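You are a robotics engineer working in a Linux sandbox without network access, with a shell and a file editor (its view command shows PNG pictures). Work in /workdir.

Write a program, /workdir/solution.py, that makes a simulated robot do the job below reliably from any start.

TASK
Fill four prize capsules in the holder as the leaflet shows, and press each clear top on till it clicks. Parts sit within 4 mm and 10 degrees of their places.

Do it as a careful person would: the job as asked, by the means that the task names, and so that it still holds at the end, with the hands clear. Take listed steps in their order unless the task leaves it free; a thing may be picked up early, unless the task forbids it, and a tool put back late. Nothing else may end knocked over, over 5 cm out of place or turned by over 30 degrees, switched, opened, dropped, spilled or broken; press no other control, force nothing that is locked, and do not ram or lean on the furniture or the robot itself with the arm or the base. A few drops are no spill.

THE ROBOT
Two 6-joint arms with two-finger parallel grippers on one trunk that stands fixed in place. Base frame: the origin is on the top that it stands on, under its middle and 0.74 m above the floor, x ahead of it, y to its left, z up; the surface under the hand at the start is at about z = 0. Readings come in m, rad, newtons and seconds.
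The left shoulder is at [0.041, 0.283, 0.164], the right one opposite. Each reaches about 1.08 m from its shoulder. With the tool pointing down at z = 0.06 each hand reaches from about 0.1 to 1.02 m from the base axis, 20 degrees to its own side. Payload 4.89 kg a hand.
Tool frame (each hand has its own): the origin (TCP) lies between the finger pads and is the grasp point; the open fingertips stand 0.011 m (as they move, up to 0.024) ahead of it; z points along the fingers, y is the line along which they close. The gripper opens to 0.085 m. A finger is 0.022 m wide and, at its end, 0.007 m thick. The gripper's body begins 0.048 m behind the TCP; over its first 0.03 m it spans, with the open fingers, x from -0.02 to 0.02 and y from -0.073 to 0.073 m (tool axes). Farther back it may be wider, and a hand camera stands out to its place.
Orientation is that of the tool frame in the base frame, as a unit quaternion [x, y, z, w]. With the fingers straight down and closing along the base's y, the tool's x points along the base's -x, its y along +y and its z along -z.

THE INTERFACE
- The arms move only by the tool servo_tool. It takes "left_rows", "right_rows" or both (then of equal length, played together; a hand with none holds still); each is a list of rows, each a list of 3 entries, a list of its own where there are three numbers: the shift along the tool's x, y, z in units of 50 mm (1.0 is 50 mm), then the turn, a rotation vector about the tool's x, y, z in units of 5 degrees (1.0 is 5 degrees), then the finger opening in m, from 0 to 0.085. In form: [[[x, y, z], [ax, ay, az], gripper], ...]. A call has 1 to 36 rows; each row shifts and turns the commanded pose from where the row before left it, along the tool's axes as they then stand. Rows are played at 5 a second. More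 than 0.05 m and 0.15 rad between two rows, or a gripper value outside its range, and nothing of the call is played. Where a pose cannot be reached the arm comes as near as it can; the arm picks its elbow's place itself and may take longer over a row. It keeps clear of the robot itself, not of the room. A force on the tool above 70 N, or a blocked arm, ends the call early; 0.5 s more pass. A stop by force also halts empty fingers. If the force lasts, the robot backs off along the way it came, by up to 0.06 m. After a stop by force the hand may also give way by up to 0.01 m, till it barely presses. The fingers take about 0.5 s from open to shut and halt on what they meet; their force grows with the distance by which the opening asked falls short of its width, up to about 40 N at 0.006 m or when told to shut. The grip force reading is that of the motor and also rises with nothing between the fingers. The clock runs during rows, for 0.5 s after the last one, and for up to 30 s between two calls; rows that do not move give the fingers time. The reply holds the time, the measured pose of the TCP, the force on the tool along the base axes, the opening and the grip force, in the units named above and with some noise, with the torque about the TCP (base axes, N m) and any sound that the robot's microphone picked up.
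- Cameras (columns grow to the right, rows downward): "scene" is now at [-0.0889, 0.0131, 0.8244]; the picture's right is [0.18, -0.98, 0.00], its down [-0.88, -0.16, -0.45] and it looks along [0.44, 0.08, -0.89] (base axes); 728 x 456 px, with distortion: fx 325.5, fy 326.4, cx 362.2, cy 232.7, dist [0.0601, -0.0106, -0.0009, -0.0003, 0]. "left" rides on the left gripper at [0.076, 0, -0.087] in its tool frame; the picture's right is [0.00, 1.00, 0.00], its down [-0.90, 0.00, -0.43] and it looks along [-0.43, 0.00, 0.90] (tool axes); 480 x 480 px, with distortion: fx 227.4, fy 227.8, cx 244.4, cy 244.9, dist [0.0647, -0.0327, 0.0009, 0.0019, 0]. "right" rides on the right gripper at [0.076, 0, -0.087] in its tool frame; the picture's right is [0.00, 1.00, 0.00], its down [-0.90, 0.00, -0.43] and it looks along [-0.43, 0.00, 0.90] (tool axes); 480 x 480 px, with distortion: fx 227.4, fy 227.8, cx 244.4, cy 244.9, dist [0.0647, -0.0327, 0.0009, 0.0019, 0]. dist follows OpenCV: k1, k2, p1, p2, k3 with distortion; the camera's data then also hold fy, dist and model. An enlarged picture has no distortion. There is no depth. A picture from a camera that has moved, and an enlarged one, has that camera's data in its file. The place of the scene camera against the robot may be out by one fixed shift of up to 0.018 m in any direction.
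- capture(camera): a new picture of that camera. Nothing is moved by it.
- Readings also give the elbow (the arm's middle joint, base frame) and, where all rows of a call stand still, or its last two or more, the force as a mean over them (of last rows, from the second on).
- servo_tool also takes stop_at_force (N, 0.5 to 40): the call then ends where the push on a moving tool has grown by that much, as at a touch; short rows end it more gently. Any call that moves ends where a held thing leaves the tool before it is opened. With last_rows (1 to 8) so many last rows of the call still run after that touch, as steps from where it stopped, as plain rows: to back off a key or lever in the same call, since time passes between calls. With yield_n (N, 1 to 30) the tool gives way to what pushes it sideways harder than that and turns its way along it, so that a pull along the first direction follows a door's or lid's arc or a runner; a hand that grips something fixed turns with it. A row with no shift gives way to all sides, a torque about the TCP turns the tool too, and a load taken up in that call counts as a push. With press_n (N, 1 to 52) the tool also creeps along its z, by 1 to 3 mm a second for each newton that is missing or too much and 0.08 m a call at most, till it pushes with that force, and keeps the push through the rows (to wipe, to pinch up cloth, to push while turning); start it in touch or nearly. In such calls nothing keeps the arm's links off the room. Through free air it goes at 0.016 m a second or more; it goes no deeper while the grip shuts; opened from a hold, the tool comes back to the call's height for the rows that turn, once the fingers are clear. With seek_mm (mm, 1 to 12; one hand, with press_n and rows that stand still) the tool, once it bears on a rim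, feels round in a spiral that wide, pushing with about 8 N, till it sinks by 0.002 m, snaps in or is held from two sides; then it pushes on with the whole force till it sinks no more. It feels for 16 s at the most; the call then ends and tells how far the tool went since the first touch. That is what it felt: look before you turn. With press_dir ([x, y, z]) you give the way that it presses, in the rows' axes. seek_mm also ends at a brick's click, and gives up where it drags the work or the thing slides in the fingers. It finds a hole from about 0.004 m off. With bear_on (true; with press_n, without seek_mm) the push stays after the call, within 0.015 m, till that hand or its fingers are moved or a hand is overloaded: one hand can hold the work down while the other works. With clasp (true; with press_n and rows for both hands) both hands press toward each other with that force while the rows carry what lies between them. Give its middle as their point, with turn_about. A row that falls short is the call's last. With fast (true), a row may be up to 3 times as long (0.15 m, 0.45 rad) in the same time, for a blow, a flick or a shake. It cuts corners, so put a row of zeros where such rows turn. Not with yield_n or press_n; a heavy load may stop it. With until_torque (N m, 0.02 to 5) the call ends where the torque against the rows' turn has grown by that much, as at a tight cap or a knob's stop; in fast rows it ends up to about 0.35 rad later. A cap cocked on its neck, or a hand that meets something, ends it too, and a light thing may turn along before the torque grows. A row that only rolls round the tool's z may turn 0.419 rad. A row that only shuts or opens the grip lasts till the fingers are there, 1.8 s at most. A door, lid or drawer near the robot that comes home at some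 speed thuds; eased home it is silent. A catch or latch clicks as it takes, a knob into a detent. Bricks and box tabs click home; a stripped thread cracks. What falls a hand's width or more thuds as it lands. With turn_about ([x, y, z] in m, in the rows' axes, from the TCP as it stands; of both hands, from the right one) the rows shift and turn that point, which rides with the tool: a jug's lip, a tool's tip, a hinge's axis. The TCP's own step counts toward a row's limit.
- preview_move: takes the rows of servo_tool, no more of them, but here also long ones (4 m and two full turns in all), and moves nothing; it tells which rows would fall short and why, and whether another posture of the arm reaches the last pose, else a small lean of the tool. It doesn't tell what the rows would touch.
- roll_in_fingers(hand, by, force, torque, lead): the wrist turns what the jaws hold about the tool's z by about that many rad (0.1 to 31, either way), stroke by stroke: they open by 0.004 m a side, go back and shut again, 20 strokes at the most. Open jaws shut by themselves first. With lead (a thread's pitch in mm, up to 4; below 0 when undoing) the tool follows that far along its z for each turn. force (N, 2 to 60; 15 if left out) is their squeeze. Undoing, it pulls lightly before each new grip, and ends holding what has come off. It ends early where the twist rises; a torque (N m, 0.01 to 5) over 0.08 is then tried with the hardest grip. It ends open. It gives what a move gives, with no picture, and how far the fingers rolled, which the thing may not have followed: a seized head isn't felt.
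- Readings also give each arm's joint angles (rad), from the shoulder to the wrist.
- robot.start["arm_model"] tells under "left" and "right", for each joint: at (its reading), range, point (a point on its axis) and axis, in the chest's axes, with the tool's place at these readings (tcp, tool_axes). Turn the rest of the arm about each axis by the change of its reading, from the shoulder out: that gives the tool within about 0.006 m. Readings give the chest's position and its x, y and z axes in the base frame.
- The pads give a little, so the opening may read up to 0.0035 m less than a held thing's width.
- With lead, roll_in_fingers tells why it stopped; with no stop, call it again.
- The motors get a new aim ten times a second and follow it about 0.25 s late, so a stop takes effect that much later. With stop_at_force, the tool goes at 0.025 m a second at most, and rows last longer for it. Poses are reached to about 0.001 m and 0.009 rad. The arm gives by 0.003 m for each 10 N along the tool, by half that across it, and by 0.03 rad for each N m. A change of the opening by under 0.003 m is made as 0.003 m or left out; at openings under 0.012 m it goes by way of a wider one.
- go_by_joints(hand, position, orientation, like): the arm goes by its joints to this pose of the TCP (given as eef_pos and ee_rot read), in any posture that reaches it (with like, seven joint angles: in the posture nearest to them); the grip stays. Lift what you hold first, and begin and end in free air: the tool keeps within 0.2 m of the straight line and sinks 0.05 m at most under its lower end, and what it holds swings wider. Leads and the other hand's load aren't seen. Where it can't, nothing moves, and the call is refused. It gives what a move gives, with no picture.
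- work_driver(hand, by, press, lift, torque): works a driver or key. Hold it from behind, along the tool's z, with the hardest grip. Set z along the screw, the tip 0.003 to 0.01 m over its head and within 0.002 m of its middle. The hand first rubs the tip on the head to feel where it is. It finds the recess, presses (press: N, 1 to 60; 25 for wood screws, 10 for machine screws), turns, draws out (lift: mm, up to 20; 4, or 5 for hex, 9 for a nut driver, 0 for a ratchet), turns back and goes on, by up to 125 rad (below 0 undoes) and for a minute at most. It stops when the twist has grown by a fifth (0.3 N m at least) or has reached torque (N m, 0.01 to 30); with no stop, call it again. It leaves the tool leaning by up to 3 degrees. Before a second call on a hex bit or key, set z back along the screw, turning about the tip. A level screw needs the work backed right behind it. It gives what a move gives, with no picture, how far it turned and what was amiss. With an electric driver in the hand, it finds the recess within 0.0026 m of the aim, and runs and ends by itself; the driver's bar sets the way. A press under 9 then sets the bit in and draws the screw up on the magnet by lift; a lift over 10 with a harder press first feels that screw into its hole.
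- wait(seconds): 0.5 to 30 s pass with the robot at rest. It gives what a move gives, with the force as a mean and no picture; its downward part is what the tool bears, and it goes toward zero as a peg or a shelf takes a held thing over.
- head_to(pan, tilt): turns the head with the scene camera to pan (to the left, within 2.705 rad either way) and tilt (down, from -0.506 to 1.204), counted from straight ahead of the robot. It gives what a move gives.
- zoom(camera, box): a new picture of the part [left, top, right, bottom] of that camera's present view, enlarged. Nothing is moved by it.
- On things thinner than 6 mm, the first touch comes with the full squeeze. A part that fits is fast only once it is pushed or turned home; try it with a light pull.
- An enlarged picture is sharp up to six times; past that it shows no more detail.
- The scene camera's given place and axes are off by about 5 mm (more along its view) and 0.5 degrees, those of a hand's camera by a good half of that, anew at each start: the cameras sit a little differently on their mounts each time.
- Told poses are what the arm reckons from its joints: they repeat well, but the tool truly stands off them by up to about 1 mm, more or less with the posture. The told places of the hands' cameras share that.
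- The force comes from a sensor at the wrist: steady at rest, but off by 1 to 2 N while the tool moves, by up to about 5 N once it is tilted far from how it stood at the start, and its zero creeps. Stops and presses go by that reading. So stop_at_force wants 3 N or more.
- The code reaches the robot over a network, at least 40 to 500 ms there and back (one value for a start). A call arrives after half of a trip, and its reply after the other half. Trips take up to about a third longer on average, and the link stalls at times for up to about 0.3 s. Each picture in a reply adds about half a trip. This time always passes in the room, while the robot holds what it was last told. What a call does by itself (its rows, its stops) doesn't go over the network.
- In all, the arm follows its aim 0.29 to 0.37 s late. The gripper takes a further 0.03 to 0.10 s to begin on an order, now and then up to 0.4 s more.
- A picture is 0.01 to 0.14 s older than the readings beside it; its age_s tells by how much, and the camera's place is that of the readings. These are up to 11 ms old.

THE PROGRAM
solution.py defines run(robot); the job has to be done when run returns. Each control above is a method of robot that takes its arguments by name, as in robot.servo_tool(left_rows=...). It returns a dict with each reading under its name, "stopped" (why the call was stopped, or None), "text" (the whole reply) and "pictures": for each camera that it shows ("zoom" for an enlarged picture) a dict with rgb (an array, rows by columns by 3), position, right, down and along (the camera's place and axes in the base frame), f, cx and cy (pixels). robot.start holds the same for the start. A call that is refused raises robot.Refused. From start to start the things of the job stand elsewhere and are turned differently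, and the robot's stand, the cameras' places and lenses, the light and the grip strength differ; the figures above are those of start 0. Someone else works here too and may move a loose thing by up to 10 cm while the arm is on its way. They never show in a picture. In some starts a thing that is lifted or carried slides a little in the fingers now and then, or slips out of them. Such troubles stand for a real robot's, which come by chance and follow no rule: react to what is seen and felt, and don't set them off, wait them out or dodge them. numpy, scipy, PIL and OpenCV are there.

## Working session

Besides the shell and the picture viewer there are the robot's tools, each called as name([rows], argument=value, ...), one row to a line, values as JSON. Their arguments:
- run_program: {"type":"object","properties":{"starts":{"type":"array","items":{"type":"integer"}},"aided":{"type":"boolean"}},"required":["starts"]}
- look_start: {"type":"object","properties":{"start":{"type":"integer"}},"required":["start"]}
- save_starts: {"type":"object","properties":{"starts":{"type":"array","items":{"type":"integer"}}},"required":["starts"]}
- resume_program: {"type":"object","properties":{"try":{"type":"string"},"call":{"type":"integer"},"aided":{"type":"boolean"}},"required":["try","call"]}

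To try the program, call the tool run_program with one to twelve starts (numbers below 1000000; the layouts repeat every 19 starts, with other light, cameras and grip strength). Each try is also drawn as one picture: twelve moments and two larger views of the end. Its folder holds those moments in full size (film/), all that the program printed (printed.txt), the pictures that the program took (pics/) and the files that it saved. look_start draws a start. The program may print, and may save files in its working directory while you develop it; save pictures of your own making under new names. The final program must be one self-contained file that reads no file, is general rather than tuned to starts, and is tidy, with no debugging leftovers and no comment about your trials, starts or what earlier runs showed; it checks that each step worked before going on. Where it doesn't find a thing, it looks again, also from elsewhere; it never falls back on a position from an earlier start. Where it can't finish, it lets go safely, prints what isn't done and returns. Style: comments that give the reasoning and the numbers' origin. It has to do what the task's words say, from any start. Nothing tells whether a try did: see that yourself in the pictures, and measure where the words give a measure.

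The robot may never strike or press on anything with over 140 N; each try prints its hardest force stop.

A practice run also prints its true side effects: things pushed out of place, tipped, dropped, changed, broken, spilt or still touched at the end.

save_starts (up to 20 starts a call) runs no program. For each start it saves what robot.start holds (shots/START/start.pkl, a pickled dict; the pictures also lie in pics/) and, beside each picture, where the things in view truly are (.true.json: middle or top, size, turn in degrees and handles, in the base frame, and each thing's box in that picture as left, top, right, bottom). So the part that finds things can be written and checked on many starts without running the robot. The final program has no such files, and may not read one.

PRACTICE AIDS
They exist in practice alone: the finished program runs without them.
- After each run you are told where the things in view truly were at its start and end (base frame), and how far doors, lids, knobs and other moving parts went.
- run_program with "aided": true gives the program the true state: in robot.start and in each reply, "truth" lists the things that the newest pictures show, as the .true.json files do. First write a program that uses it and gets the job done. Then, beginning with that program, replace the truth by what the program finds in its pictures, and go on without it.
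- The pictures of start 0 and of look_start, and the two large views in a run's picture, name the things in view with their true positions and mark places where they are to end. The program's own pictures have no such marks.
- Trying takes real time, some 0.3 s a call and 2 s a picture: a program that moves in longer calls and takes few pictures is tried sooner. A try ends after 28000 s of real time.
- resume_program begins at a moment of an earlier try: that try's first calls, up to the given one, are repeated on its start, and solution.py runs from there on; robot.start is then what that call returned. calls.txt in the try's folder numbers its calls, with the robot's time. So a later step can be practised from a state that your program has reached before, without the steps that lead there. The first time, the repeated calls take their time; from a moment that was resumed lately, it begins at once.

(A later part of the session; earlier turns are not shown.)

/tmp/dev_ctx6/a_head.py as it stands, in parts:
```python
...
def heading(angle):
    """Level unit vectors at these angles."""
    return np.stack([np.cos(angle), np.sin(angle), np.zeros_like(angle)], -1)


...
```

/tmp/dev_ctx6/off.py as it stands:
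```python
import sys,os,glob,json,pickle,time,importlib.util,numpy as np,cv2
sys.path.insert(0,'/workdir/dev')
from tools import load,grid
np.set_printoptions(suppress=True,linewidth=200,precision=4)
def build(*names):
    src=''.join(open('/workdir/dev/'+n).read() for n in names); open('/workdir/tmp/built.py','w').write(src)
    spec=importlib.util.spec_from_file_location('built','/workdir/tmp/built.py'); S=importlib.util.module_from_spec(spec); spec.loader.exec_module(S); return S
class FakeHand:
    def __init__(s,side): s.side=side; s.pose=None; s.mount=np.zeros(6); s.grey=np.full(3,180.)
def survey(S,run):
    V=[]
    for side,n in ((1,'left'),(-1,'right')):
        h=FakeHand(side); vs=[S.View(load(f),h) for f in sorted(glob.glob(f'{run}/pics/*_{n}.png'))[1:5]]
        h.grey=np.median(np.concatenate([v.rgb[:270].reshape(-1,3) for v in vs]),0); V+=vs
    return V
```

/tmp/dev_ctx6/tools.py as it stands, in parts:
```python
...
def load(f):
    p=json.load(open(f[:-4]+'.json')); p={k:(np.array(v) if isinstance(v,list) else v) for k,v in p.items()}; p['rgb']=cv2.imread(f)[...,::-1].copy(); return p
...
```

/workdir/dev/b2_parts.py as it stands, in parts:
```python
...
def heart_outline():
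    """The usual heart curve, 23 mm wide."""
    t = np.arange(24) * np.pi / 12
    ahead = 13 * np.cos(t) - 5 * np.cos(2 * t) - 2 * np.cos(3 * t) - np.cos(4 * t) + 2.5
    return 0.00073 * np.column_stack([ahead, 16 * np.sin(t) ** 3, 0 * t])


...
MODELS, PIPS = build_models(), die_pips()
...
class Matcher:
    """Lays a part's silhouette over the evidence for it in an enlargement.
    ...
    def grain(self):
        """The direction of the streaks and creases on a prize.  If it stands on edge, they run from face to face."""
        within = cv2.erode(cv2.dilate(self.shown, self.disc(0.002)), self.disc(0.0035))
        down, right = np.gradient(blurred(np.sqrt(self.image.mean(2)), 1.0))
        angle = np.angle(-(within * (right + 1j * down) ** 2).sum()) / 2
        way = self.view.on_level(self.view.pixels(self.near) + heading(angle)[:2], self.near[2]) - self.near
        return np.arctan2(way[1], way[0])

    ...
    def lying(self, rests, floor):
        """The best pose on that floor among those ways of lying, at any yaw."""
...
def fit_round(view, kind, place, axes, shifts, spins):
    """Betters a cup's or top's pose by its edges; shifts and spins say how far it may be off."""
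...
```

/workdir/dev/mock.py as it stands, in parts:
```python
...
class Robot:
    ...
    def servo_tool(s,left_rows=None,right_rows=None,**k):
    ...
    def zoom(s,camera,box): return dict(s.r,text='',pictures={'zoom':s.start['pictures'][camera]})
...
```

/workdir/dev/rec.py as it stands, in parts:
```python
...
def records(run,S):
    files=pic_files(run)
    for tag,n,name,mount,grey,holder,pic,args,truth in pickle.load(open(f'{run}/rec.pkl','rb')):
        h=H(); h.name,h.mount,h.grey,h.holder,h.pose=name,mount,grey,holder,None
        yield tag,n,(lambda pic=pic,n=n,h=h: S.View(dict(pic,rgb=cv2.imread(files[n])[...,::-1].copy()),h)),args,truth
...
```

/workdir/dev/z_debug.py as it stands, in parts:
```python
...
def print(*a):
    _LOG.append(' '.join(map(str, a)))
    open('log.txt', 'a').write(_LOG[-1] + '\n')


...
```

View /workdir/tmp/a.png

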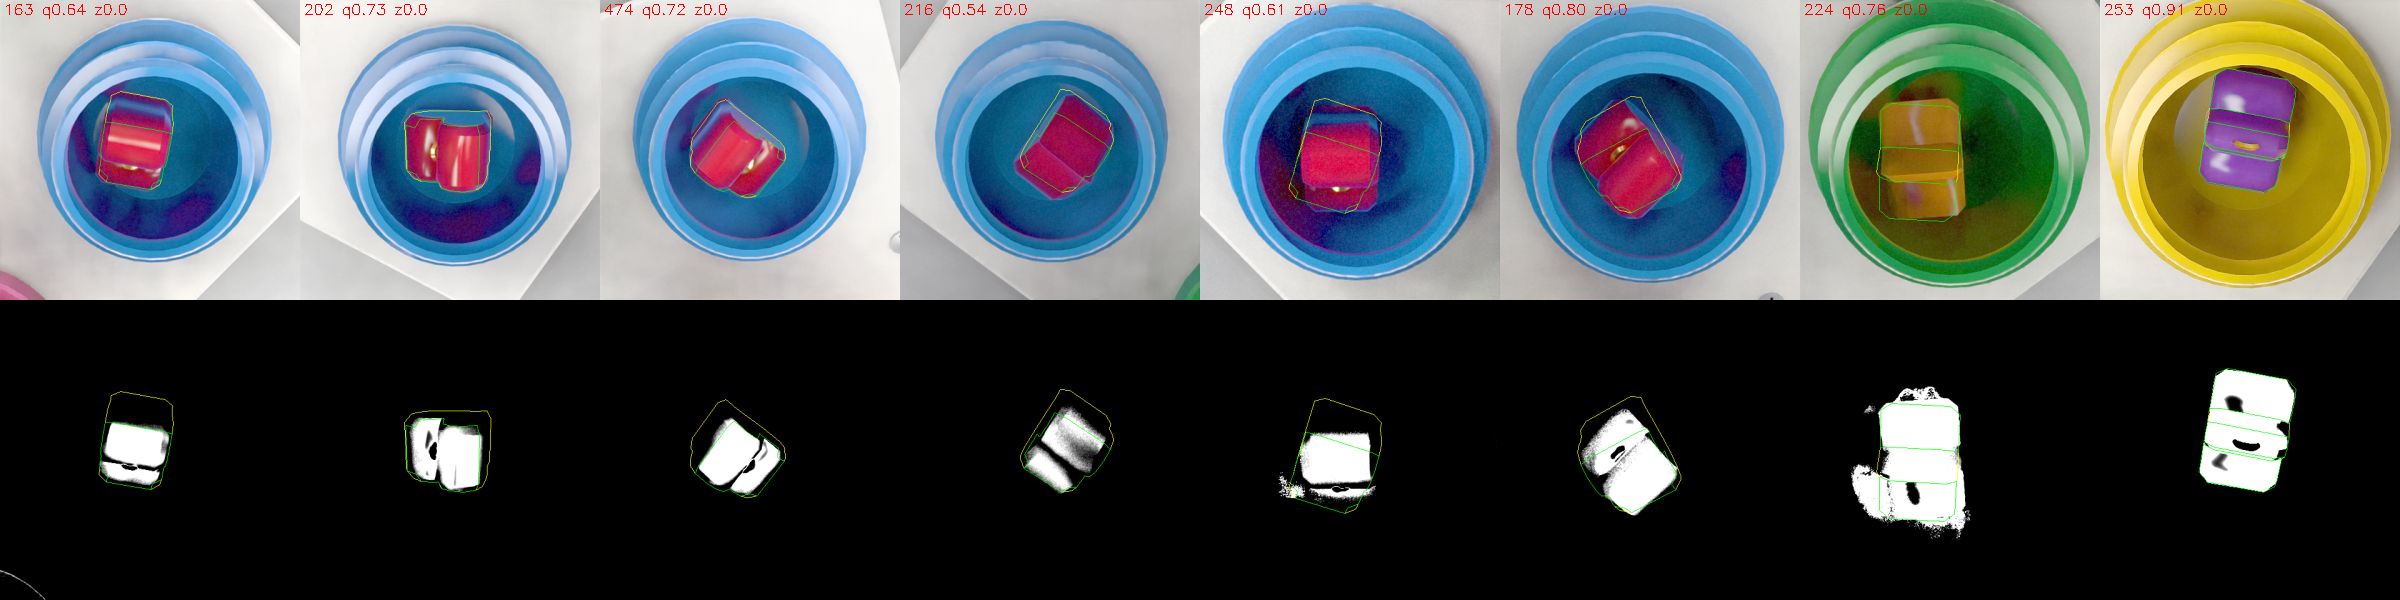

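```bash
cd /workdir; sed -n 44,53p runs/031_start4/log.txt | cut -c1-220; for r in runs/028_* runs/029_* runs/030_* runs/031_*; do [ -f $r/log.txt ] && grep -B3 -A1 "put short" $r/log.txt | grep -A3 "held heart" | grep -B1 -A1 "put short" | awk -v r=${r#runs/} '/held heart/{h=$0} /put short/{p=$0} /lie heart/{print r, h, "||", p, "||", $0}' | sed 's/ held heart//; s/exp err.*gap/gap/; s/lie heart . \[[^]]*\]//' | cut -c1-260; done
```

```text
[183 267s] pick heart right [0.114, -0.228, 0.029, -1.438, -0.4]
[189 277s]  held heart q 0.94 moved [0.7, 0.0, -0.0] err [0.6, -0.4, 0.4] yaw 1 tilt 0/0 | exp err [0.7, -1.0, 0.7] yaw 1 tilt 0/0 gap 0.0206 18.5
[189 277s]  aside -0.4
[194 288s]  put short 1.1 [-0.1, -0.5, 1.0] [0.296, -0.13, 0.028, -0.698, -0.4]
[199 294s]  lie heart r [0.3, -0.138, 0.008] q 0.97 err [0.6, 0.4, 0.0] yaw 0 tilt 0/0
[199 294s] pick heart right [0.294, -0.128, 0.034, -0.785, 0.0]
[205 304s]  held heart q 0.86 moved [0.5, -0.3, 0.0] err [-0.2, 0.5, -0.4] yaw 0 tilt 0/0 | exp err [0.3, 0.4, -0.4] yaw 0 tilt 0/0 gap 0.0213 18.5
[208 306s]  held heart q 0.86 moved [-0.1, -0.1, -0.6] err [-0.5, 0.4, 0.3] yaw 10 tilt 31/32 | exp err [-0.8, 0.7, -0.2] yaw 10 tilt 31/32 gap 0.0213 18.6
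[211 312s]  put short 0.7 [0.1, 0.0, -0.7] [0.252, 0.054, 0.058, -0.82, 0.55]
[216 317s]  lie heart r [0.248, 0.063, 0.019] q 0.54 err [-1.6, 3.3, -3.4] yaw -67 tilt 90/90
028_start13 [188 300s]  q 0.80 moved [0.6, -0.6, 0.2] err [-0.5, 0.1, -0.1] yaw 10 tilt 31/31 | gap 0.0213 24.2 || [191 306s]  put short 0.8 [0.3, 0.6, -0.5] [0.251, 0.054, 0.058, -0.823, 0.55] || [196 312s]   q 0.90 err [-1.0, 0.1, -0.0] yaw -0 tilt 0/0
028_start14 [183 270s]  q 0.92 moved [-0.3, 0.5, -0.0] err [1.1, -0.2, -0.5] yaw -10 tilt 32/31 | gap 0.0213 19.4 || [186 275s]  put short 0.5 [-0.2, 0.3, 0.3] [0.251, -0.038, 0.058, -2.01, -0.55] || [191 281s]   q 0.86 err [0.7, 1.0, -0.0] yaw -1 tilt 0/0
028_start15  || [225 385s]  put short 0.9 [-0.1, 0.0, 0.9] [0.271, -0.195, 0.028, 2.618, 0.4] || [230 393s]   q 0.94 err [0.4, -0.0, 0.0] yaw -0 tilt 0/0
028_start15 [269 456s]  q 0.89 moved [0.2, -0.9, 0.0] err [-0.2, 0.7, -0.2] yaw 11 tilt 32/31 | gap 0.0207 17.5 || [274 465s]  put short 0.4 [0.3, -0.1, 0.1] [0.202, -0.096, 0.058, 2.32, -0.55] || [279 472s]   q 0.83 err [1.3, 0.9, -0.0] yaw -1 tilt 0/0
028_start16 [164 249s]  q 0.81 moved [0.2, 0.9, 0.1] err [1.0, 0.0, -0.2] yaw 13 tilt 32/32 | gap 0.0212 17.3 || [167 255s]  put short 0.6 [-0.5, 0.2, 0.3] [0.253, -0.146, 0.058, -0.822, 0.55] || [172 261s]   q 0.91 err [0.4, 0.7, -0.0] yaw -0 tilt 0/0
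028_start17  || [205 293s]  put short 1.0 [0.3, -0.2, 0.9] [0.216, -0.052, 0.027, -0.175, -0.0] || [210 298s]   q 0.98 err [-0.5, -0.4, -0.2] yaw -170 tilt 90/90
028_start17  || [221 317s]  put short 1.2 [0.0, 0.1, 1.2] [0.217, -0.053, 0.026, -0.349, -0.0] || [226 322s]   q 0.97 err [-0.8, -0.2, -0.2] yaw -160 tilt 90/90
028_start17  || [243 347s]  put short 1.2 [-0.3, -0.7, 1.0] [0.216, -0.052, 0.026, 0.175, -0.0] || [250 365s]   q 0.95 err [-0.3, -0.5, -0.2] yaw 170 tilt 90/90
028_start17  || [276 406s]  put short 1.5 [0.0, -0.6, 1.4] [0.204, -0.055, 0.029, 0.175, -0.55] || [281 413s]   q 0.95 err [-0.0, -0.4, 0.0] yaw 180 tilt 0/180
028_start17 [290 426s]  q 0.83 moved [-0.0, -0.3, -0.1] err [-0.7, -0.3, 0.2] yaw 169 tilt 32/149 | gap 0.0213 18.9 || [293 431s]  put short 0.7 [0.1, 0.5, 0.4] [0.252, 0.061, 0.058, 0.824, 0.55] || [298 437s]   q 0.93 err [-0.3, -0.3, -0.0] yaw -179 tilt 0/18
028_start18 [149 257s]  q 0.85 moved [-0.6, -0.7, -0.3] err [0.9, 0.8, -0.4] yaw -12 tilt 32/32 | gap 0.0208 16.9 || [152 264s]  put short 0.7 [-0.2, 0.7, -0.1] [0.252, 0.013, 0.058, -2.322, -0.55] || [157 270s]   q 0.83 err [1.4, 0.8, -0.0] yaw 1 tilt 0/0
028_start38 [167 262s]  q 0.87 moved [1.1, -0.3, 0.3] err [-0.1, 0.5, -0.3] yaw 11 tilt 31/32 | gap 0.0204 17.1 || [170 267s]  put short 0.3 [-0.1, -0.2, -0.2] [0.203, -0.046, 0.058, 2.317, -0.55] || [175 273s]   q 0.85 err [0.9, -0.3, -0.0] yaw -0 tilt 0/0
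028_start4 [186 274s]  q 0.87 moved [0.1, -0.4, 0.0] err [-0.1, 0.0, -0.2] yaw 10 tilt 31/31 | gap 0.0213 18.6 || [189 279s]  put short 0.5 [-0.4, 0.0, -0.2] [0.252, 0.054, 0.058, -0.818, 0.55] || [194 285s]   q 0.91 err [-0.6, 0.7, -0.0] yaw -2 tilt 0/0
028_start43 [205 407s]  q 0.89 moved [-0.7, 1.4, -0.1] err [1.3, 0.0, 0.4] yaw -9 tilt 32/31 | gap 0.0212 17.8 || [208 414s]  put short 0.7 [-0.4, 0.5, -0.2] [0.252, 0.011, 0.058, -2.319, -0.55] || [213 422s]   q 0.81 err [0.2, -1.8, -0.0] yaw 7 tilt 0/0
028_start45 [185 274s]  q 0.85 moved [-0.0, 0.7, -0.0] err [0.1, 0.2, 0.3] yaw -9 tilt 31/31 | gap 0.0211 19.4 || [188 279s]  put short 0.9 [-0.6, 0.5, 0.4] [0.252, -0.137, 0.058, 0.816, 0.55] || [193 285s]   q 0.91 err [-0.2, -0.1, -0.0] yaw 1 tilt 0/0
031_start0 [204 290s]  q 0.81 moved [0.1, -1.1, 0.1] err [0.5, 0.4, -0.1] yaw 9 tilt 32/31 | gap 0.0211 19.4 || [207 295s]  put short 0.9 [-0.5, -0.1, -0.8] [0.202, -0.045, 0.058, 2.316, -0.55] || [212 300s]   q 0.85 err [0.3, 0.3, -0.0] yaw -1 tilt 0/0
031_start4  || [194 288s]  put short 1.1 [-0.1, -0.5, 1.0] [0.296, -0.13, 0.028, -0.698, -0.4] || [199 294s]   q 0.97 err [0.6, 0.4, 0.0] yaw 0 tilt 0/0
031_start4 [208 306s]  q 0.86 moved [-0.1, -0.1, -0.6] err [-0.5, 0.4, 0.3] yaw 10 tilt 31/32 | gap 0.0213 18.6 || [211 312s]  put short 0.7 [0.1, 0.0, -0.7] [0.252, 0.054, 0.058, -0.82, 0.55] || [216 317s]   q 0.54 err [-1.6, 3.3, -3.4] yaw -67 tilt 90/90
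031_start9 [248 363s]  q 0.79 moved [-1.0, 0.2, -0.1] err [0.2, -0.4, -0.6] yaw 10 tilt 31/32 | gap 0.0211 17.5 || [251 368s]  put short 0.7 [0.0, 0.6, -0.5] [0.202, -0.097, 0.058, -0.821, 0.55] || [256 374s]   q 0.90 err [0.3, 0.3, -0.0] yaw -2 tilt 0/0
```

```bash
cd /workdir; sed -i 's/blurred(np.sqrt(self.image.mean(2)), 1.0)/blurred(np.sqrt(self.image.mean(2)), 1.5)/' dev/b2_parts.py; awk '$1>=205 && $1<=217' runs/031_start4/calls.txt | cut -c1-200; head -3 runs/031_start4/calls.txt | cut -c1-300; ls runs/031_start4 | head -20; grep -c CHAOS runs/031_start4/log.txt
```

```text
205 303.6 s zoom
206 303.8 s preview_move
207 306.4 s servo_tool
208 306.5 s zoom
209 307.9 s servo_tool
210 309.8 s servo_tool
211 311.6 s servo_tool
212 313.1 s servo_tool
213 314.9 s servo_tool
214 315.1 s preview_move
215 317.1 s servo_tool
216 317.2 s zoom
217 317.6 s preview_move
1 3.3 s servo_tool
2 7.5 s servo_tool
3 7.6 s preview_move
calls.txt
film
film.png
log.txt
pics
printed.txt
rec.pkl
solution.py
0
```

```bash
cd /workdir; cat > solution.py <<'E'
import numpy as np, cv2
def run(robot):
    out=[]
    def shot():
        p=robot.zoom(camera='right',box=[185,200,305,320])['pictures']['zoom']['rgb']
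        out.append(cv2.resize(p,(360,360),interpolation=cv2.INTER_AREA))
    shot()
    g=robot.start['right_finger_gap']
    r=robot.servo_tool(right_rows=[[[0,0,0],[0,0,0],g+0.0015]]*4); print(g,r['right_finger_gap'],r['right_grip_force']); shot()
    for k in range(3):
        r=robot.servo_tool(right_rows=[[[0,0,-0.1],[0,0,0],g+0.0015]]+[[[0,0,0],[0,0,0],g+0.0015]]*2); shot()
    cv2.imwrite('seq.png',(np.sqrt(np.hstack(out)/255.)*255)[...,::-1].astype(np.uint8))
E
```

```text
(no output)
```

resume_program(try="031_start4", call=211, aided=true)

```text
start 4: the program ran to its end; ended at 317 s after 9 calls; force stops 0; side effects: none; picture: runs/034_start4/film.png
truly, at the start (base frame, m): capsule cup middle [0.183, 0.156, 0.014], turned -159.0 degrees; dice prize middle [0.421, -0.012, 0.009], turned 134.0 degrees; capsule cup middle [0.297, 0.431, 0.014], turned 140.0 degrees; heart prize middle [0.1, -0.168, 0.008], turned -133.0 degrees; capsule cup middle [0.186, 0.029, 0.014], turned 117.0 degrees; flower prize middle [0.399, 0.117, 0.008], turned 49.0 degrees; capsule cup middle [0.237, 0.304, 0.014], turned 70.0 degrees; star prize middle [0.395, 0.055, 0.008], turned -27.0 degrees; capsule top middle [0.351, -0.234, 0.014], turned 142.0 degrees; capsule top middle [0.216, -0.187, 0.014], turned -23.0 degrees; capsule top middle [0.397, -0.107, 0.014], turned 122.0 degrees; capsule top middle [0.191, -0.075, 0.014], turned 153.0 degrees; twine reel middle [0.62, 0.58, 0.03], turned 180.0 degrees; leaflet middle [0.57, 0.105, 0.133], turned -86.0 degrees; twine reel middle [0.62, -0.38, 0.03], turned -100.0 degrees; twine reel middle [0.61, 0.69, 0.03], turned -140.0 degrees
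truly, at the end (base frame, m): capsule cup middle [0.248, 0.142, 0.022], turned -159.0 degrees; capsule cup middle [0.248, 0.058, 0.022], turned 135.0 degrees; heart prize middle [0.246, 0.06, 0.02], turned -102.0 degrees; capsule cup middle [0.332, 0.141, 0.022], turned 116.0 degrees; flower prize middle [0.399, 0.117, 0.008], turned 49.0 degrees; capsule cup middle [0.333, 0.058, 0.022], turned 60.0 degrees; capsule top middle [0.351, -0.234, 0.014], turned 142.0 degrees; capsule top middle [0.216, -0.187, 0.014], turned -23.0 degrees; capsule top middle [0.397, -0.107, 0.014], turned 122.0 degrees; capsule top middle [0.191, -0.075, 0.014], turned 153.0 degrees; leaflet middle [0.57, 0.105, 0.133], turned -86.0 degrees; case cover middle [0.392, 0.788, 0.058], turned -90.0 degrees; drip board middle [0.251, 0.81, 0.003], turned -90.0 degrees; twine reel middle [0.62, 0.58, 0.03], turned 180.0 degrees; twine reel middle [0.61, 0.69, 0.03], turned -140.0 degrees
0.0213 0.0231 0.1
```

View /workdir/runs/034_start4/seq.png

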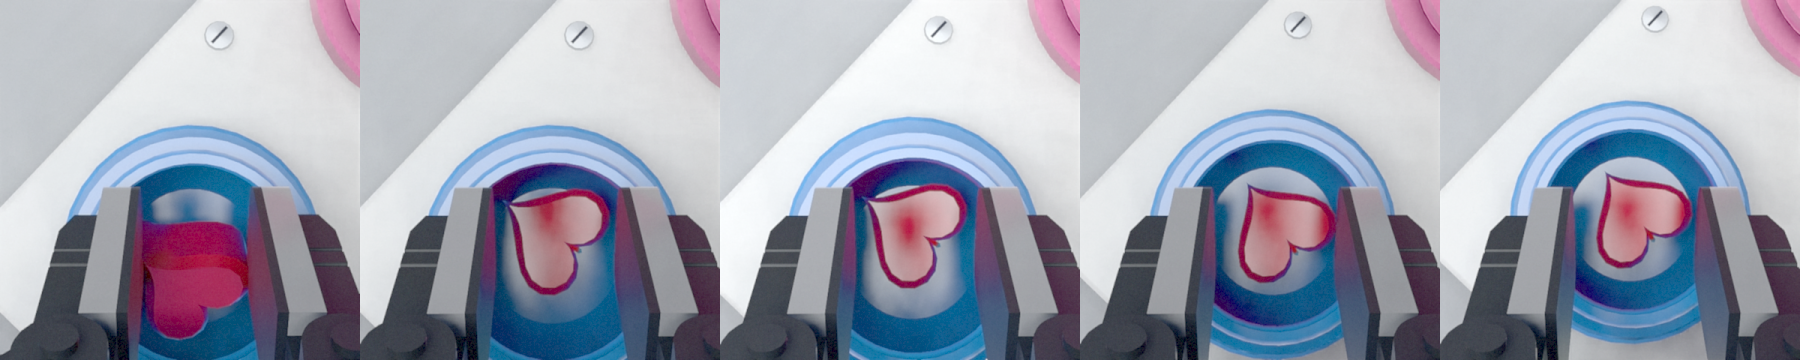

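```bash
cd /workdir; cat > tmp/t16.py <<'E'
import sys; sys.path.insert(0,'/workdir/dev')
from off import *
S=build('a_head.py','b1_view.py','b2_parts.py')
P=S.MODELS['heart'].points.reshape(-1,3)
print({a:round(np.ptp(P@S.heading(np.radians(a+90)))*1e3,1) for a in range(0,91,6)})
for a in (47,):
    c=S.heading(np.radians(a+90)); n=S.heading(np.radians(a))
    print('contacts along nose', (P[(P@c).argmax()]@n*1e3).round(1),(P[(P@c).argmin()]@n*1e3).round(1),'nose',(P@n).max(),'tail',(P@n).min())
o=S.heart_outline()[:,:2]; m=cv2.moments((o*1e3).astype(np.float32)); print(m['m10']/m['m00'])
for k,b in (('star',.005),('flower',.004)):
    P=S.MODELS[k].points.reshape(-1,3); print(k,np.ptp(P[:,1]),np.ptp(P[P[:,0]<0.001-b][:,1]))
E
python3 tmp/t16.py; cat runs/028_*/log.txt runs/031_*/log.txt | grep -E "held (heart|die|star|flower)" | grep -E "tilt (2[5-9]|3[0-9])/" | sed -E 's/.*held (\w+).*gap (\S+) (\S+)/\1 \2/' | sort | uniq -c | awk '{printf "%s:%s x%s  ",$2,$3,$1}'
```

```text
{0: np.float64(23.4), 6: np.float64(23.2), 12: np.float64(22.8), 18: np.float64(22.2), 24: np.float64(22.1), 30: np.float64(21.7), 36: np.float64(21.1), 42: np.float64(20.4), 48: np.float64(20.9), 54: np.float64(21.3), 60: np.float64(21.8), 66: np.float64(22.1), 72: np.float64(22.1), 78: np.float64(21.9), 84: np.float64(21.5), 90: np.float64(20.9)}
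contacts along nose -7.2 -2.2 nose 0.013229128256658574 tail -0.0072189526412615454
2.3045296180594073
star 0.022825356391083684 0.014106846055019356
flower 0.021874299874788533 0.015278696704095644
die:0.0178 x1  die:0.0179 x5  die:0.0180 x2  die:0.0181 x2  die:0.0182 x1  flower:0.0160 x1  flower:0.0163 x2  flower:0.0168 x2  flower:0.0169 x1  flower:0.0171 x1  flower:0.0172 x1  flower:0.0173 x1  flower:0.0175 x1  flower:0.0176 x1  flower:0.0177 x1  heart:0.0204 x1  heart:0.0207 x1  heart:0.0208 x1  heart:0.0211 x3  heart:0.0212 x2  heart:0.0213 x5  star:0.0164 x1  star:0.0165 x2  star:0.0167 x1  star:0.0168 x3  star:0.0169 x1  star:0.0171 x1  star:0.0172 x1  star:0.0173 x1  star:0.0176 x1  
```

```bash
cd /workdir; cat > solution.py <<'E'
import numpy as np, cv2
W=0.0015
def run(robot):
    out=[]
    def shot():
        p=robot.zoom(camera='right',box=[185,200,305,320])['pictures']['zoom']['rgb']
        out.append(cv2.resize(p,(300,300),interpolation=cv2.INTER_AREA))
    g=robot.start['right_finger_gap']
    r=robot.servo_tool(right_rows=[[[0,0,0],[0,0,0],g+W]]*4); print(g,r['right_finger_gap'],r['right_grip_force'],r['right_force']); shot()
    for k in range(3):
        r=robot.servo_tool(right_rows=[[[0,0,-0.1],[0,0,0],g+0.0015]]+[[[0,0,0],[0,0,0],g+0.0015]]*2); shot()
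    cv2.imwrite('seq.png',(np.sqrt(np.hstack(out)/255.)*255)[...,::-1].astype(np.uint8))
E
```

```text
(no output)
```

resume_program(try="031_start4", call=211, aided=true)

```text
start 4: the program ran to its end; ended at 317 s after 8 calls; force stops 0; side effects: none; picture: runs/035_start4/film.png
truly, at the start (base frame, m): capsule cup middle [0.183, 0.156, 0.014], turned -159.0 degrees; dice prize middle [0.421, -0.012, 0.009], turned 134.0 degrees; capsule cup middle [0.297, 0.431, 0.014], turned 140.0 degrees; heart prize middle [0.1, -0.168, 0.008], turned -133.0 degrees; capsule cup middle [0.186, 0.029, 0.014], turned 117.0 degrees; flower prize middle [0.399, 0.117, 0.008], turned 49.0 degrees; capsule cup middle [0.237, 0.304, 0.014], turned 70.0 degrees; star prize middle [0.395, 0.055, 0.008], turned -27.0 degrees; capsule top middle [0.351, -0.234, 0.014], turned 142.0 degrees; capsule top middle [0.216, -0.187, 0.014], turned -23.0 degrees; capsule top middle [0.397, -0.107, 0.014], turned 122.0 degrees; capsule top middle [0.191, -0.075, 0.014], turned 153.0 degrees; twine reel middle [0.62, 0.58, 0.03], turned 180.0 degrees; leaflet middle [0.57, 0.105, 0.133], turned -86.0 degrees; twine reel middle [0.62, -0.38, 0.03], turned -100.0 degrees; twine reel middle [0.61, 0.69, 0.03], turned -140.0 degrees
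truly, at the end (base frame, m): capsule cup middle [0.248, 0.142, 0.022], turned -159.0 degrees; capsule cup middle [0.248, 0.058, 0.022], turned 136.0 degrees; heart prize middle [0.243, 0.061, 0.02], turned -80.0 degrees; capsule cup middle [0.332, 0.141, 0.022], turned 116.0 degrees; flower prize middle [0.399, 0.117, 0.008], turned 49.0 degrees; capsule cup middle [0.333, 0.058, 0.022], turned 60.0 degrees; capsule top middle [0.351, -0.234, 0.014], turned 142.0 degrees; capsule top middle [0.216, -0.187, 0.014], turned -23.0 degrees; capsule top middle [0.397, -0.107, 0.014], turned 122.0 degrees; capsule top middle [0.191, -0.075, 0.014], turned 153.0 degrees; leaflet middle [0.57, 0.105, 0.133], turned -86.0 degrees; case cover middle [0.392, 0.788, 0.058], turned -90.0 degrees; drip board middle [0.251, 0.81, 0.003], turned -90.0 degrees; twine reel middle [0.62, 0.58, 0.03], turned 180.0 degrees; twine reel middle [0.61, 0.69, 0.03], turned -140.0 degrees
0.0213 0.0231 0.1 [-0.6, 1.8, 0.7]
```

```bash
cd /workdir; sed -i 's/^W=0.0015/W=0.005/' solution.py
```

```text
(no output)
```

resume_program(try="031_start4", call=211, aided=true)

```text
start 4: the program ran to its end; ended at 318 s after 8 calls; force stops 0; side effects: none; picture: runs/036_start4/film.png
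truly, at the start (base frame, m): capsule cup middle [0.183, 0.156, 0.014], turned -159.0 degrees; dice prize middle [0.421, -0.012, 0.009], turned 134.0 degrees; capsule cup middle [0.297, 0.431, 0.014], turned 140.0 degrees; heart prize middle [0.1, -0.168, 0.008], turned -133.0 degrees; capsule cup middle [0.186, 0.029, 0.014], turned 117.0 degrees; flower prize middle [0.399, 0.117, 0.008], turned 49.0 degrees; capsule cup middle [0.237, 0.304, 0.014], turned 70.0 degrees; star prize middle [0.395, 0.055, 0.008], turned -27.0 degrees; capsule top middle [0.351, -0.234, 0.014], turned 142.0 degrees; capsule top middle [0.216, -0.187, 0.014], turned -23.0 degrees; capsule top middle [0.397, -0.107, 0.014], turned 122.0 degrees; capsule top middle [0.191, -0.075, 0.014], turned 153.0 degrees; twine reel middle [0.62, 0.58, 0.03], turned 180.0 degrees; leaflet middle [0.57, 0.105, 0.133], turned -86.0 degrees; twine reel middle [0.62, -0.38, 0.03], turned -100.0 degrees; twine reel middle [0.61, 0.69, 0.03], turned -140.0 degrees
truly, at the end (base frame, m): capsule cup middle [0.248, 0.142, 0.022], turned -159.0 degrees; capsule cup middle [0.248, 0.058, 0.022], turned 136.0 degrees; heart prize middle [0.245, 0.062, 0.02], turned -86.0 degrees; capsule cup middle [0.332, 0.141, 0.022], turned 116.0 degrees; flower prize middle [0.399, 0.117, 0.008], turned 49.0 degrees; capsule cup middle [0.333, 0.058, 0.022], turned 60.0 degrees; capsule top middle [0.351, -0.234, 0.014], turned 142.0 degrees; capsule top middle [0.216, -0.187, 0.014], turned -23.0 degrees; capsule top middle [0.397, -0.107, 0.014], turned 122.0 degrees; capsule top middle [0.191, -0.075, 0.014], turned 153.0 degrees; leaflet middle [0.57, 0.105, 0.133], turned -86.0 degrees; case cover middle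 [0.392, 0.788, 0.058], turned -90.0 degrees; drip board middle [0.251, 0.81, 0.003], turned -90.0 degrees; twine reel middle [0.62, 0.58, 0.03], turned 180.0 degrees; twine reel middle [0.61, 0.69, 0.03], turned -140.0 degrees
0.0213 0.0255 0.1 [-0.6, 2.0, 0.9]
```

```bash
cd /workdir; python3 -c "
import cv2,numpy as np
cv2.imwrite('tmp/a.png',np.vstack([cv2.imread(f'runs/0{n}_start4/seq.png') for n in (35,36)]))"
```

```text
(no output)
```

View /workdir/tmp/a.png

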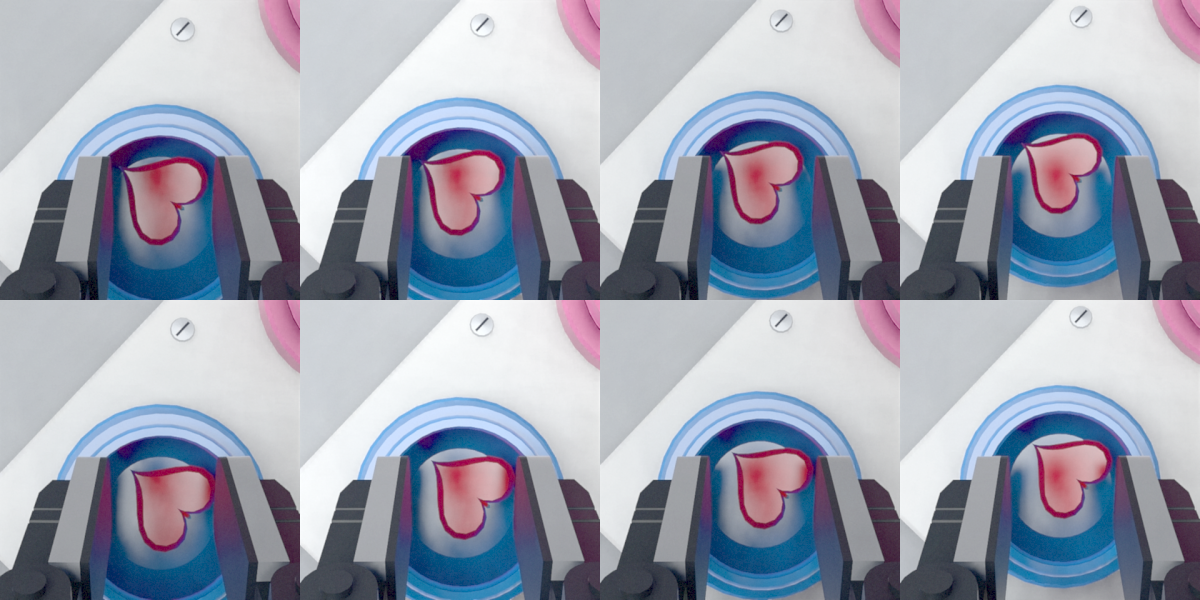

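```bash
cd /workdir; cat > tmp/t17.py <<'E'
import sys,glob,re,pickle,numpy as np
R={'heart':(-.042,-.042),'die':(-.042,.042),'star':(.042,-.042),'flower':(.042,.042)}
out={k:[] for k in R}
for pat in sys.argv[1:]:
  for run in sorted(glob.glob('/workdir/runs/'+pat)):
    try: recs={r[1]:r for r in pickle.load(open(run+'/rec.pkl','rb')) if r[0]=='lie'}
    except Exception: continue
    pend=None
    for l in open(run+'/log.txt'):
        m=re.search(r'put short .* \[([^\[]*)\]$',l.strip())
        if m:
            p=eval('['+m.group(1)+']'); pend=p if p[2]>0.05 and abs(p[4])>.3 else None
        m=re.match(r'\[(\d+) \d+s\]  lie (heart|die|star|flower)',l)
        if m and pend and int(m.group(1)) in recs:
            k=m.group(2); r=recs[int(m.group(1))]; h=r[5]
            mid=np.array([0.24+0.05*round((h[0]-0.24)/0.05),0.05*round(h[1]/0.05)])+R[k]
            t=[a for a in r[8] if k.replace('die','dice') in a['name']]
            if t:
                d=(np.array(t[0]['centre'][:2])-mid-[0.0011*(k in('star','flower')),0])*1e3; n=np.sign(pend[4])*np.array([np.cos(pend[3]),np.sin(pend[3])])
                out[k].append(f"{d@n:.1f}/{abs(d@[-n[1],n[0]]):.1f}/{(t[0]['yaw']+90+180)%360-180:.0f}"+('' if t[0]['tilt']%180<2 else f"T{t[0]['tilt']}"))
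            pend=None
for k,v in out.items(): print(k,len(v),' '.join(v))
E
python3 tmp/t17.py '02[5-9]_*' '03[01]_*'
```

```text
heart 17 -2.3/3.8/-10 -5.0/1.2/-7 -4.0/0.8/-3 -3.2/4.3/1 -4.2/1.6/-6 -6.7/0.2/24 -4.9/2.3/-8 -5.7/1.2/-9 -5.7/1.2/-179 -4.8/3.7/8 -3.4/2.3/-10 -5.6/1.6/8 -4.9/0.9/5 -4.2/3.0/4 -5.7/0.2/-3 -0.1/2.8/1T90 -5.6/1.6/3
die 16 1.0/1.0/-8 -3.0/0.0/1 -2.0/0.0/1 1.0/1.0/9 2.0/2.0/-13 -2.0/0.0/0 1.0/2.0/8 1.0/1.0/-9 2.0/0.0/5 1.0/3.0/11 -3.0/1.0/-1 -2.0/0.0/1 -2.0/1.0/-1 -2.0/0.0/-1 3.0/0.0/7 -2.0/1.0/-3
star 16 -4.5/0.8/-2 -1.1/1.0/0 -4.5/0.7/2 -4.5/0.7/-3 -4.1/1.0/-2 -5.4/0.5/-2 -3.5/2.1/-5 -3.8/1.1/0 -3.8/2.0/5 -4.3/0.7/-176 -0.0/0.1/-1 -5.4/0.5/-4 -2.6/1.4/0 -4.1/0.2/-1 -5.1/0.5/-1 -5.1/0.5/6
flower 16 -4.1/1.0/-2 -4.9/0.1/-4 -3.5/0.1/0 -5.4/0.4/0 -5.1/0.0/2 -4.8/1.7/1 -4.8/1.5/4 -3.1/0.0/4 -5.1/1.3/-4 -3.9/2.2/2 -4.5/0.8/1 -5.1/0.5/0 -4.1/1.0/-2 -4.9/0.8/7 -3.8/1.2/2 -4.1/1.0/-1
```

```bash
cd /workdir; cat > tmp/t18.py <<'E'
import sys; sys.path.insert(0,'/workdir/dev')
from off import *; import rec
S=build('a_head.py','b1_view.py','b2_parts.py')
kinds=S.RINGS if sys.argv[1]=='cup' else ('top',)
for pat in sys.argv[2:]:
  for run in sorted(glob.glob('/workdir/runs/'+pat)):
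    o=[]
    for tag,n,view,args,truth in rec.records(run,S):
        if tag!='lie' or args[0] not in kinds: continue
        kind,near,floor=args; v=view(); M=S.Matcher(v,kind,near,floor>S.PLATE_TOP)
        s=[M.lying([np.eye(3)],floor),M.lying(S.MODELS[kind].tumbled,floor)]
        f=[S.fit_round(v,kind,x.place,x.axes,0.003*np.eye(3)[:2],S.NONE) for x in s]
        t=[a for a in truth if sys.argv[1] in a['name'] and min(np.hypot(*(np.array(a['centre'])-x.place)[:2]) for x in f)<0.008]
        tl=t[0]['tilt'] if t else 'X'
        if tl==0 and min(s[0].quality,f[0].quality)>0.7: o.append('.'); continue
        o.append(f" {n}{'p' if floor==S.PLATE_TOP else 'c' if floor>0.01 else ''}[{tl}] {s[0].quality*100:.0f}/{f[0].quality*100:.0f},{s[1].quality*100:.0f}/{f[1].quality*100:.0f} ")
        if len(o)>26: break
    print(run[-11:],''.join(o))
E
python3 tmp/t18.py cup '031_*' '028_start1[3-8]'
```

```text
/031_start0 .. 93p[X] 64/34,57/26  96p[X] 98/12,0/0  99p[X] 0/0,62/16  102p[X] 0/0,0/0  105[180] 94/33,98/48  108[180] 89/28,94/52 .....
031_start13 .. 94[X] 29/2,81/11 
/031_start4 .......
/031_start9 . 73[180] 0/0,97/12  76[180] 91/25,97/46 .... 147p[X] 64/33,57/27  150p[X] 61/19,59/20  153p[24] 91/14,92/22  156[24] 91/34,87/44 . 198[0] 80/67,76/34 .
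028_start13 ......
028_start14 .....
028_start15 .......
028_start16 .....
028_start17 ......
028_start18 ....
```

```bash
cd /workdir; python3 tmp/t18.py top '031_*' '028_*' '029_*' '030_*' 2>&1 | cut -c1-900
```

```text
/031_start0 . 407[X] 0/0,0/0 .. 455[180] 81/30,89/77  458[180] 84/30,89/47  473[180] 82/53,92/38  502c[X] 76/30,76/25  505[X] 0/0,0/0 . 565p[X] 0/0,0/0  568[170] 85/43,88/48  571[170] 83/42,86/42  574[170] 85/30,88/50  577[170] 83/43,86/50  593[X] 84/27,88/65  596[X] 86/47,86/52  599[X] 86/35,89/60  602[X] 86/42,86/53  618[180] 88/20,90/62  621[180] 89/48,87/63  636[180] 81/32,95/62  639[180] 88/32,87/63  655[180] 89/20,90/58  658[180] 88/22,89/63  674[X] 87/22,89/58  677[X] 87/32,89/63 
031_start13 
/031_start4 
/031_start9 ... 453[0] 92/42,78/33  456[0] 92/50,77/35 ....
028_start13 .....
028_start14 ......
028_start15 .....
028_start16 ... 360[0] 91/63,78/38 ............
028_start17 ......
028_start18 ......
028_start38 .....
/028_start4 . 354[X] 0/0,0/0 ...
028_start43 .....
028_start45 ......
Traceback (most recent call last):
  File "/workdir/tmp/t18.py", line 8, in <module>
    for tag,n,view,args,truth in rec.records(run,S):
                                 ~~~~~~~~~~~^^^^^^^
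  File "/workdir/dev/rec.py", line 16, in records
    for tag,n,name,mount,grey,holder,pic,args,truth in pickle.load(open(f'{run}/rec.pkl','rb')):
                                                                   ~~~~^^^^^^^^^^^^^^^^^^^^^^^
FileNotFoundError: [Errno 2] No such file or directory: '/workdir/runs/029_start14/rec.pkl'
```

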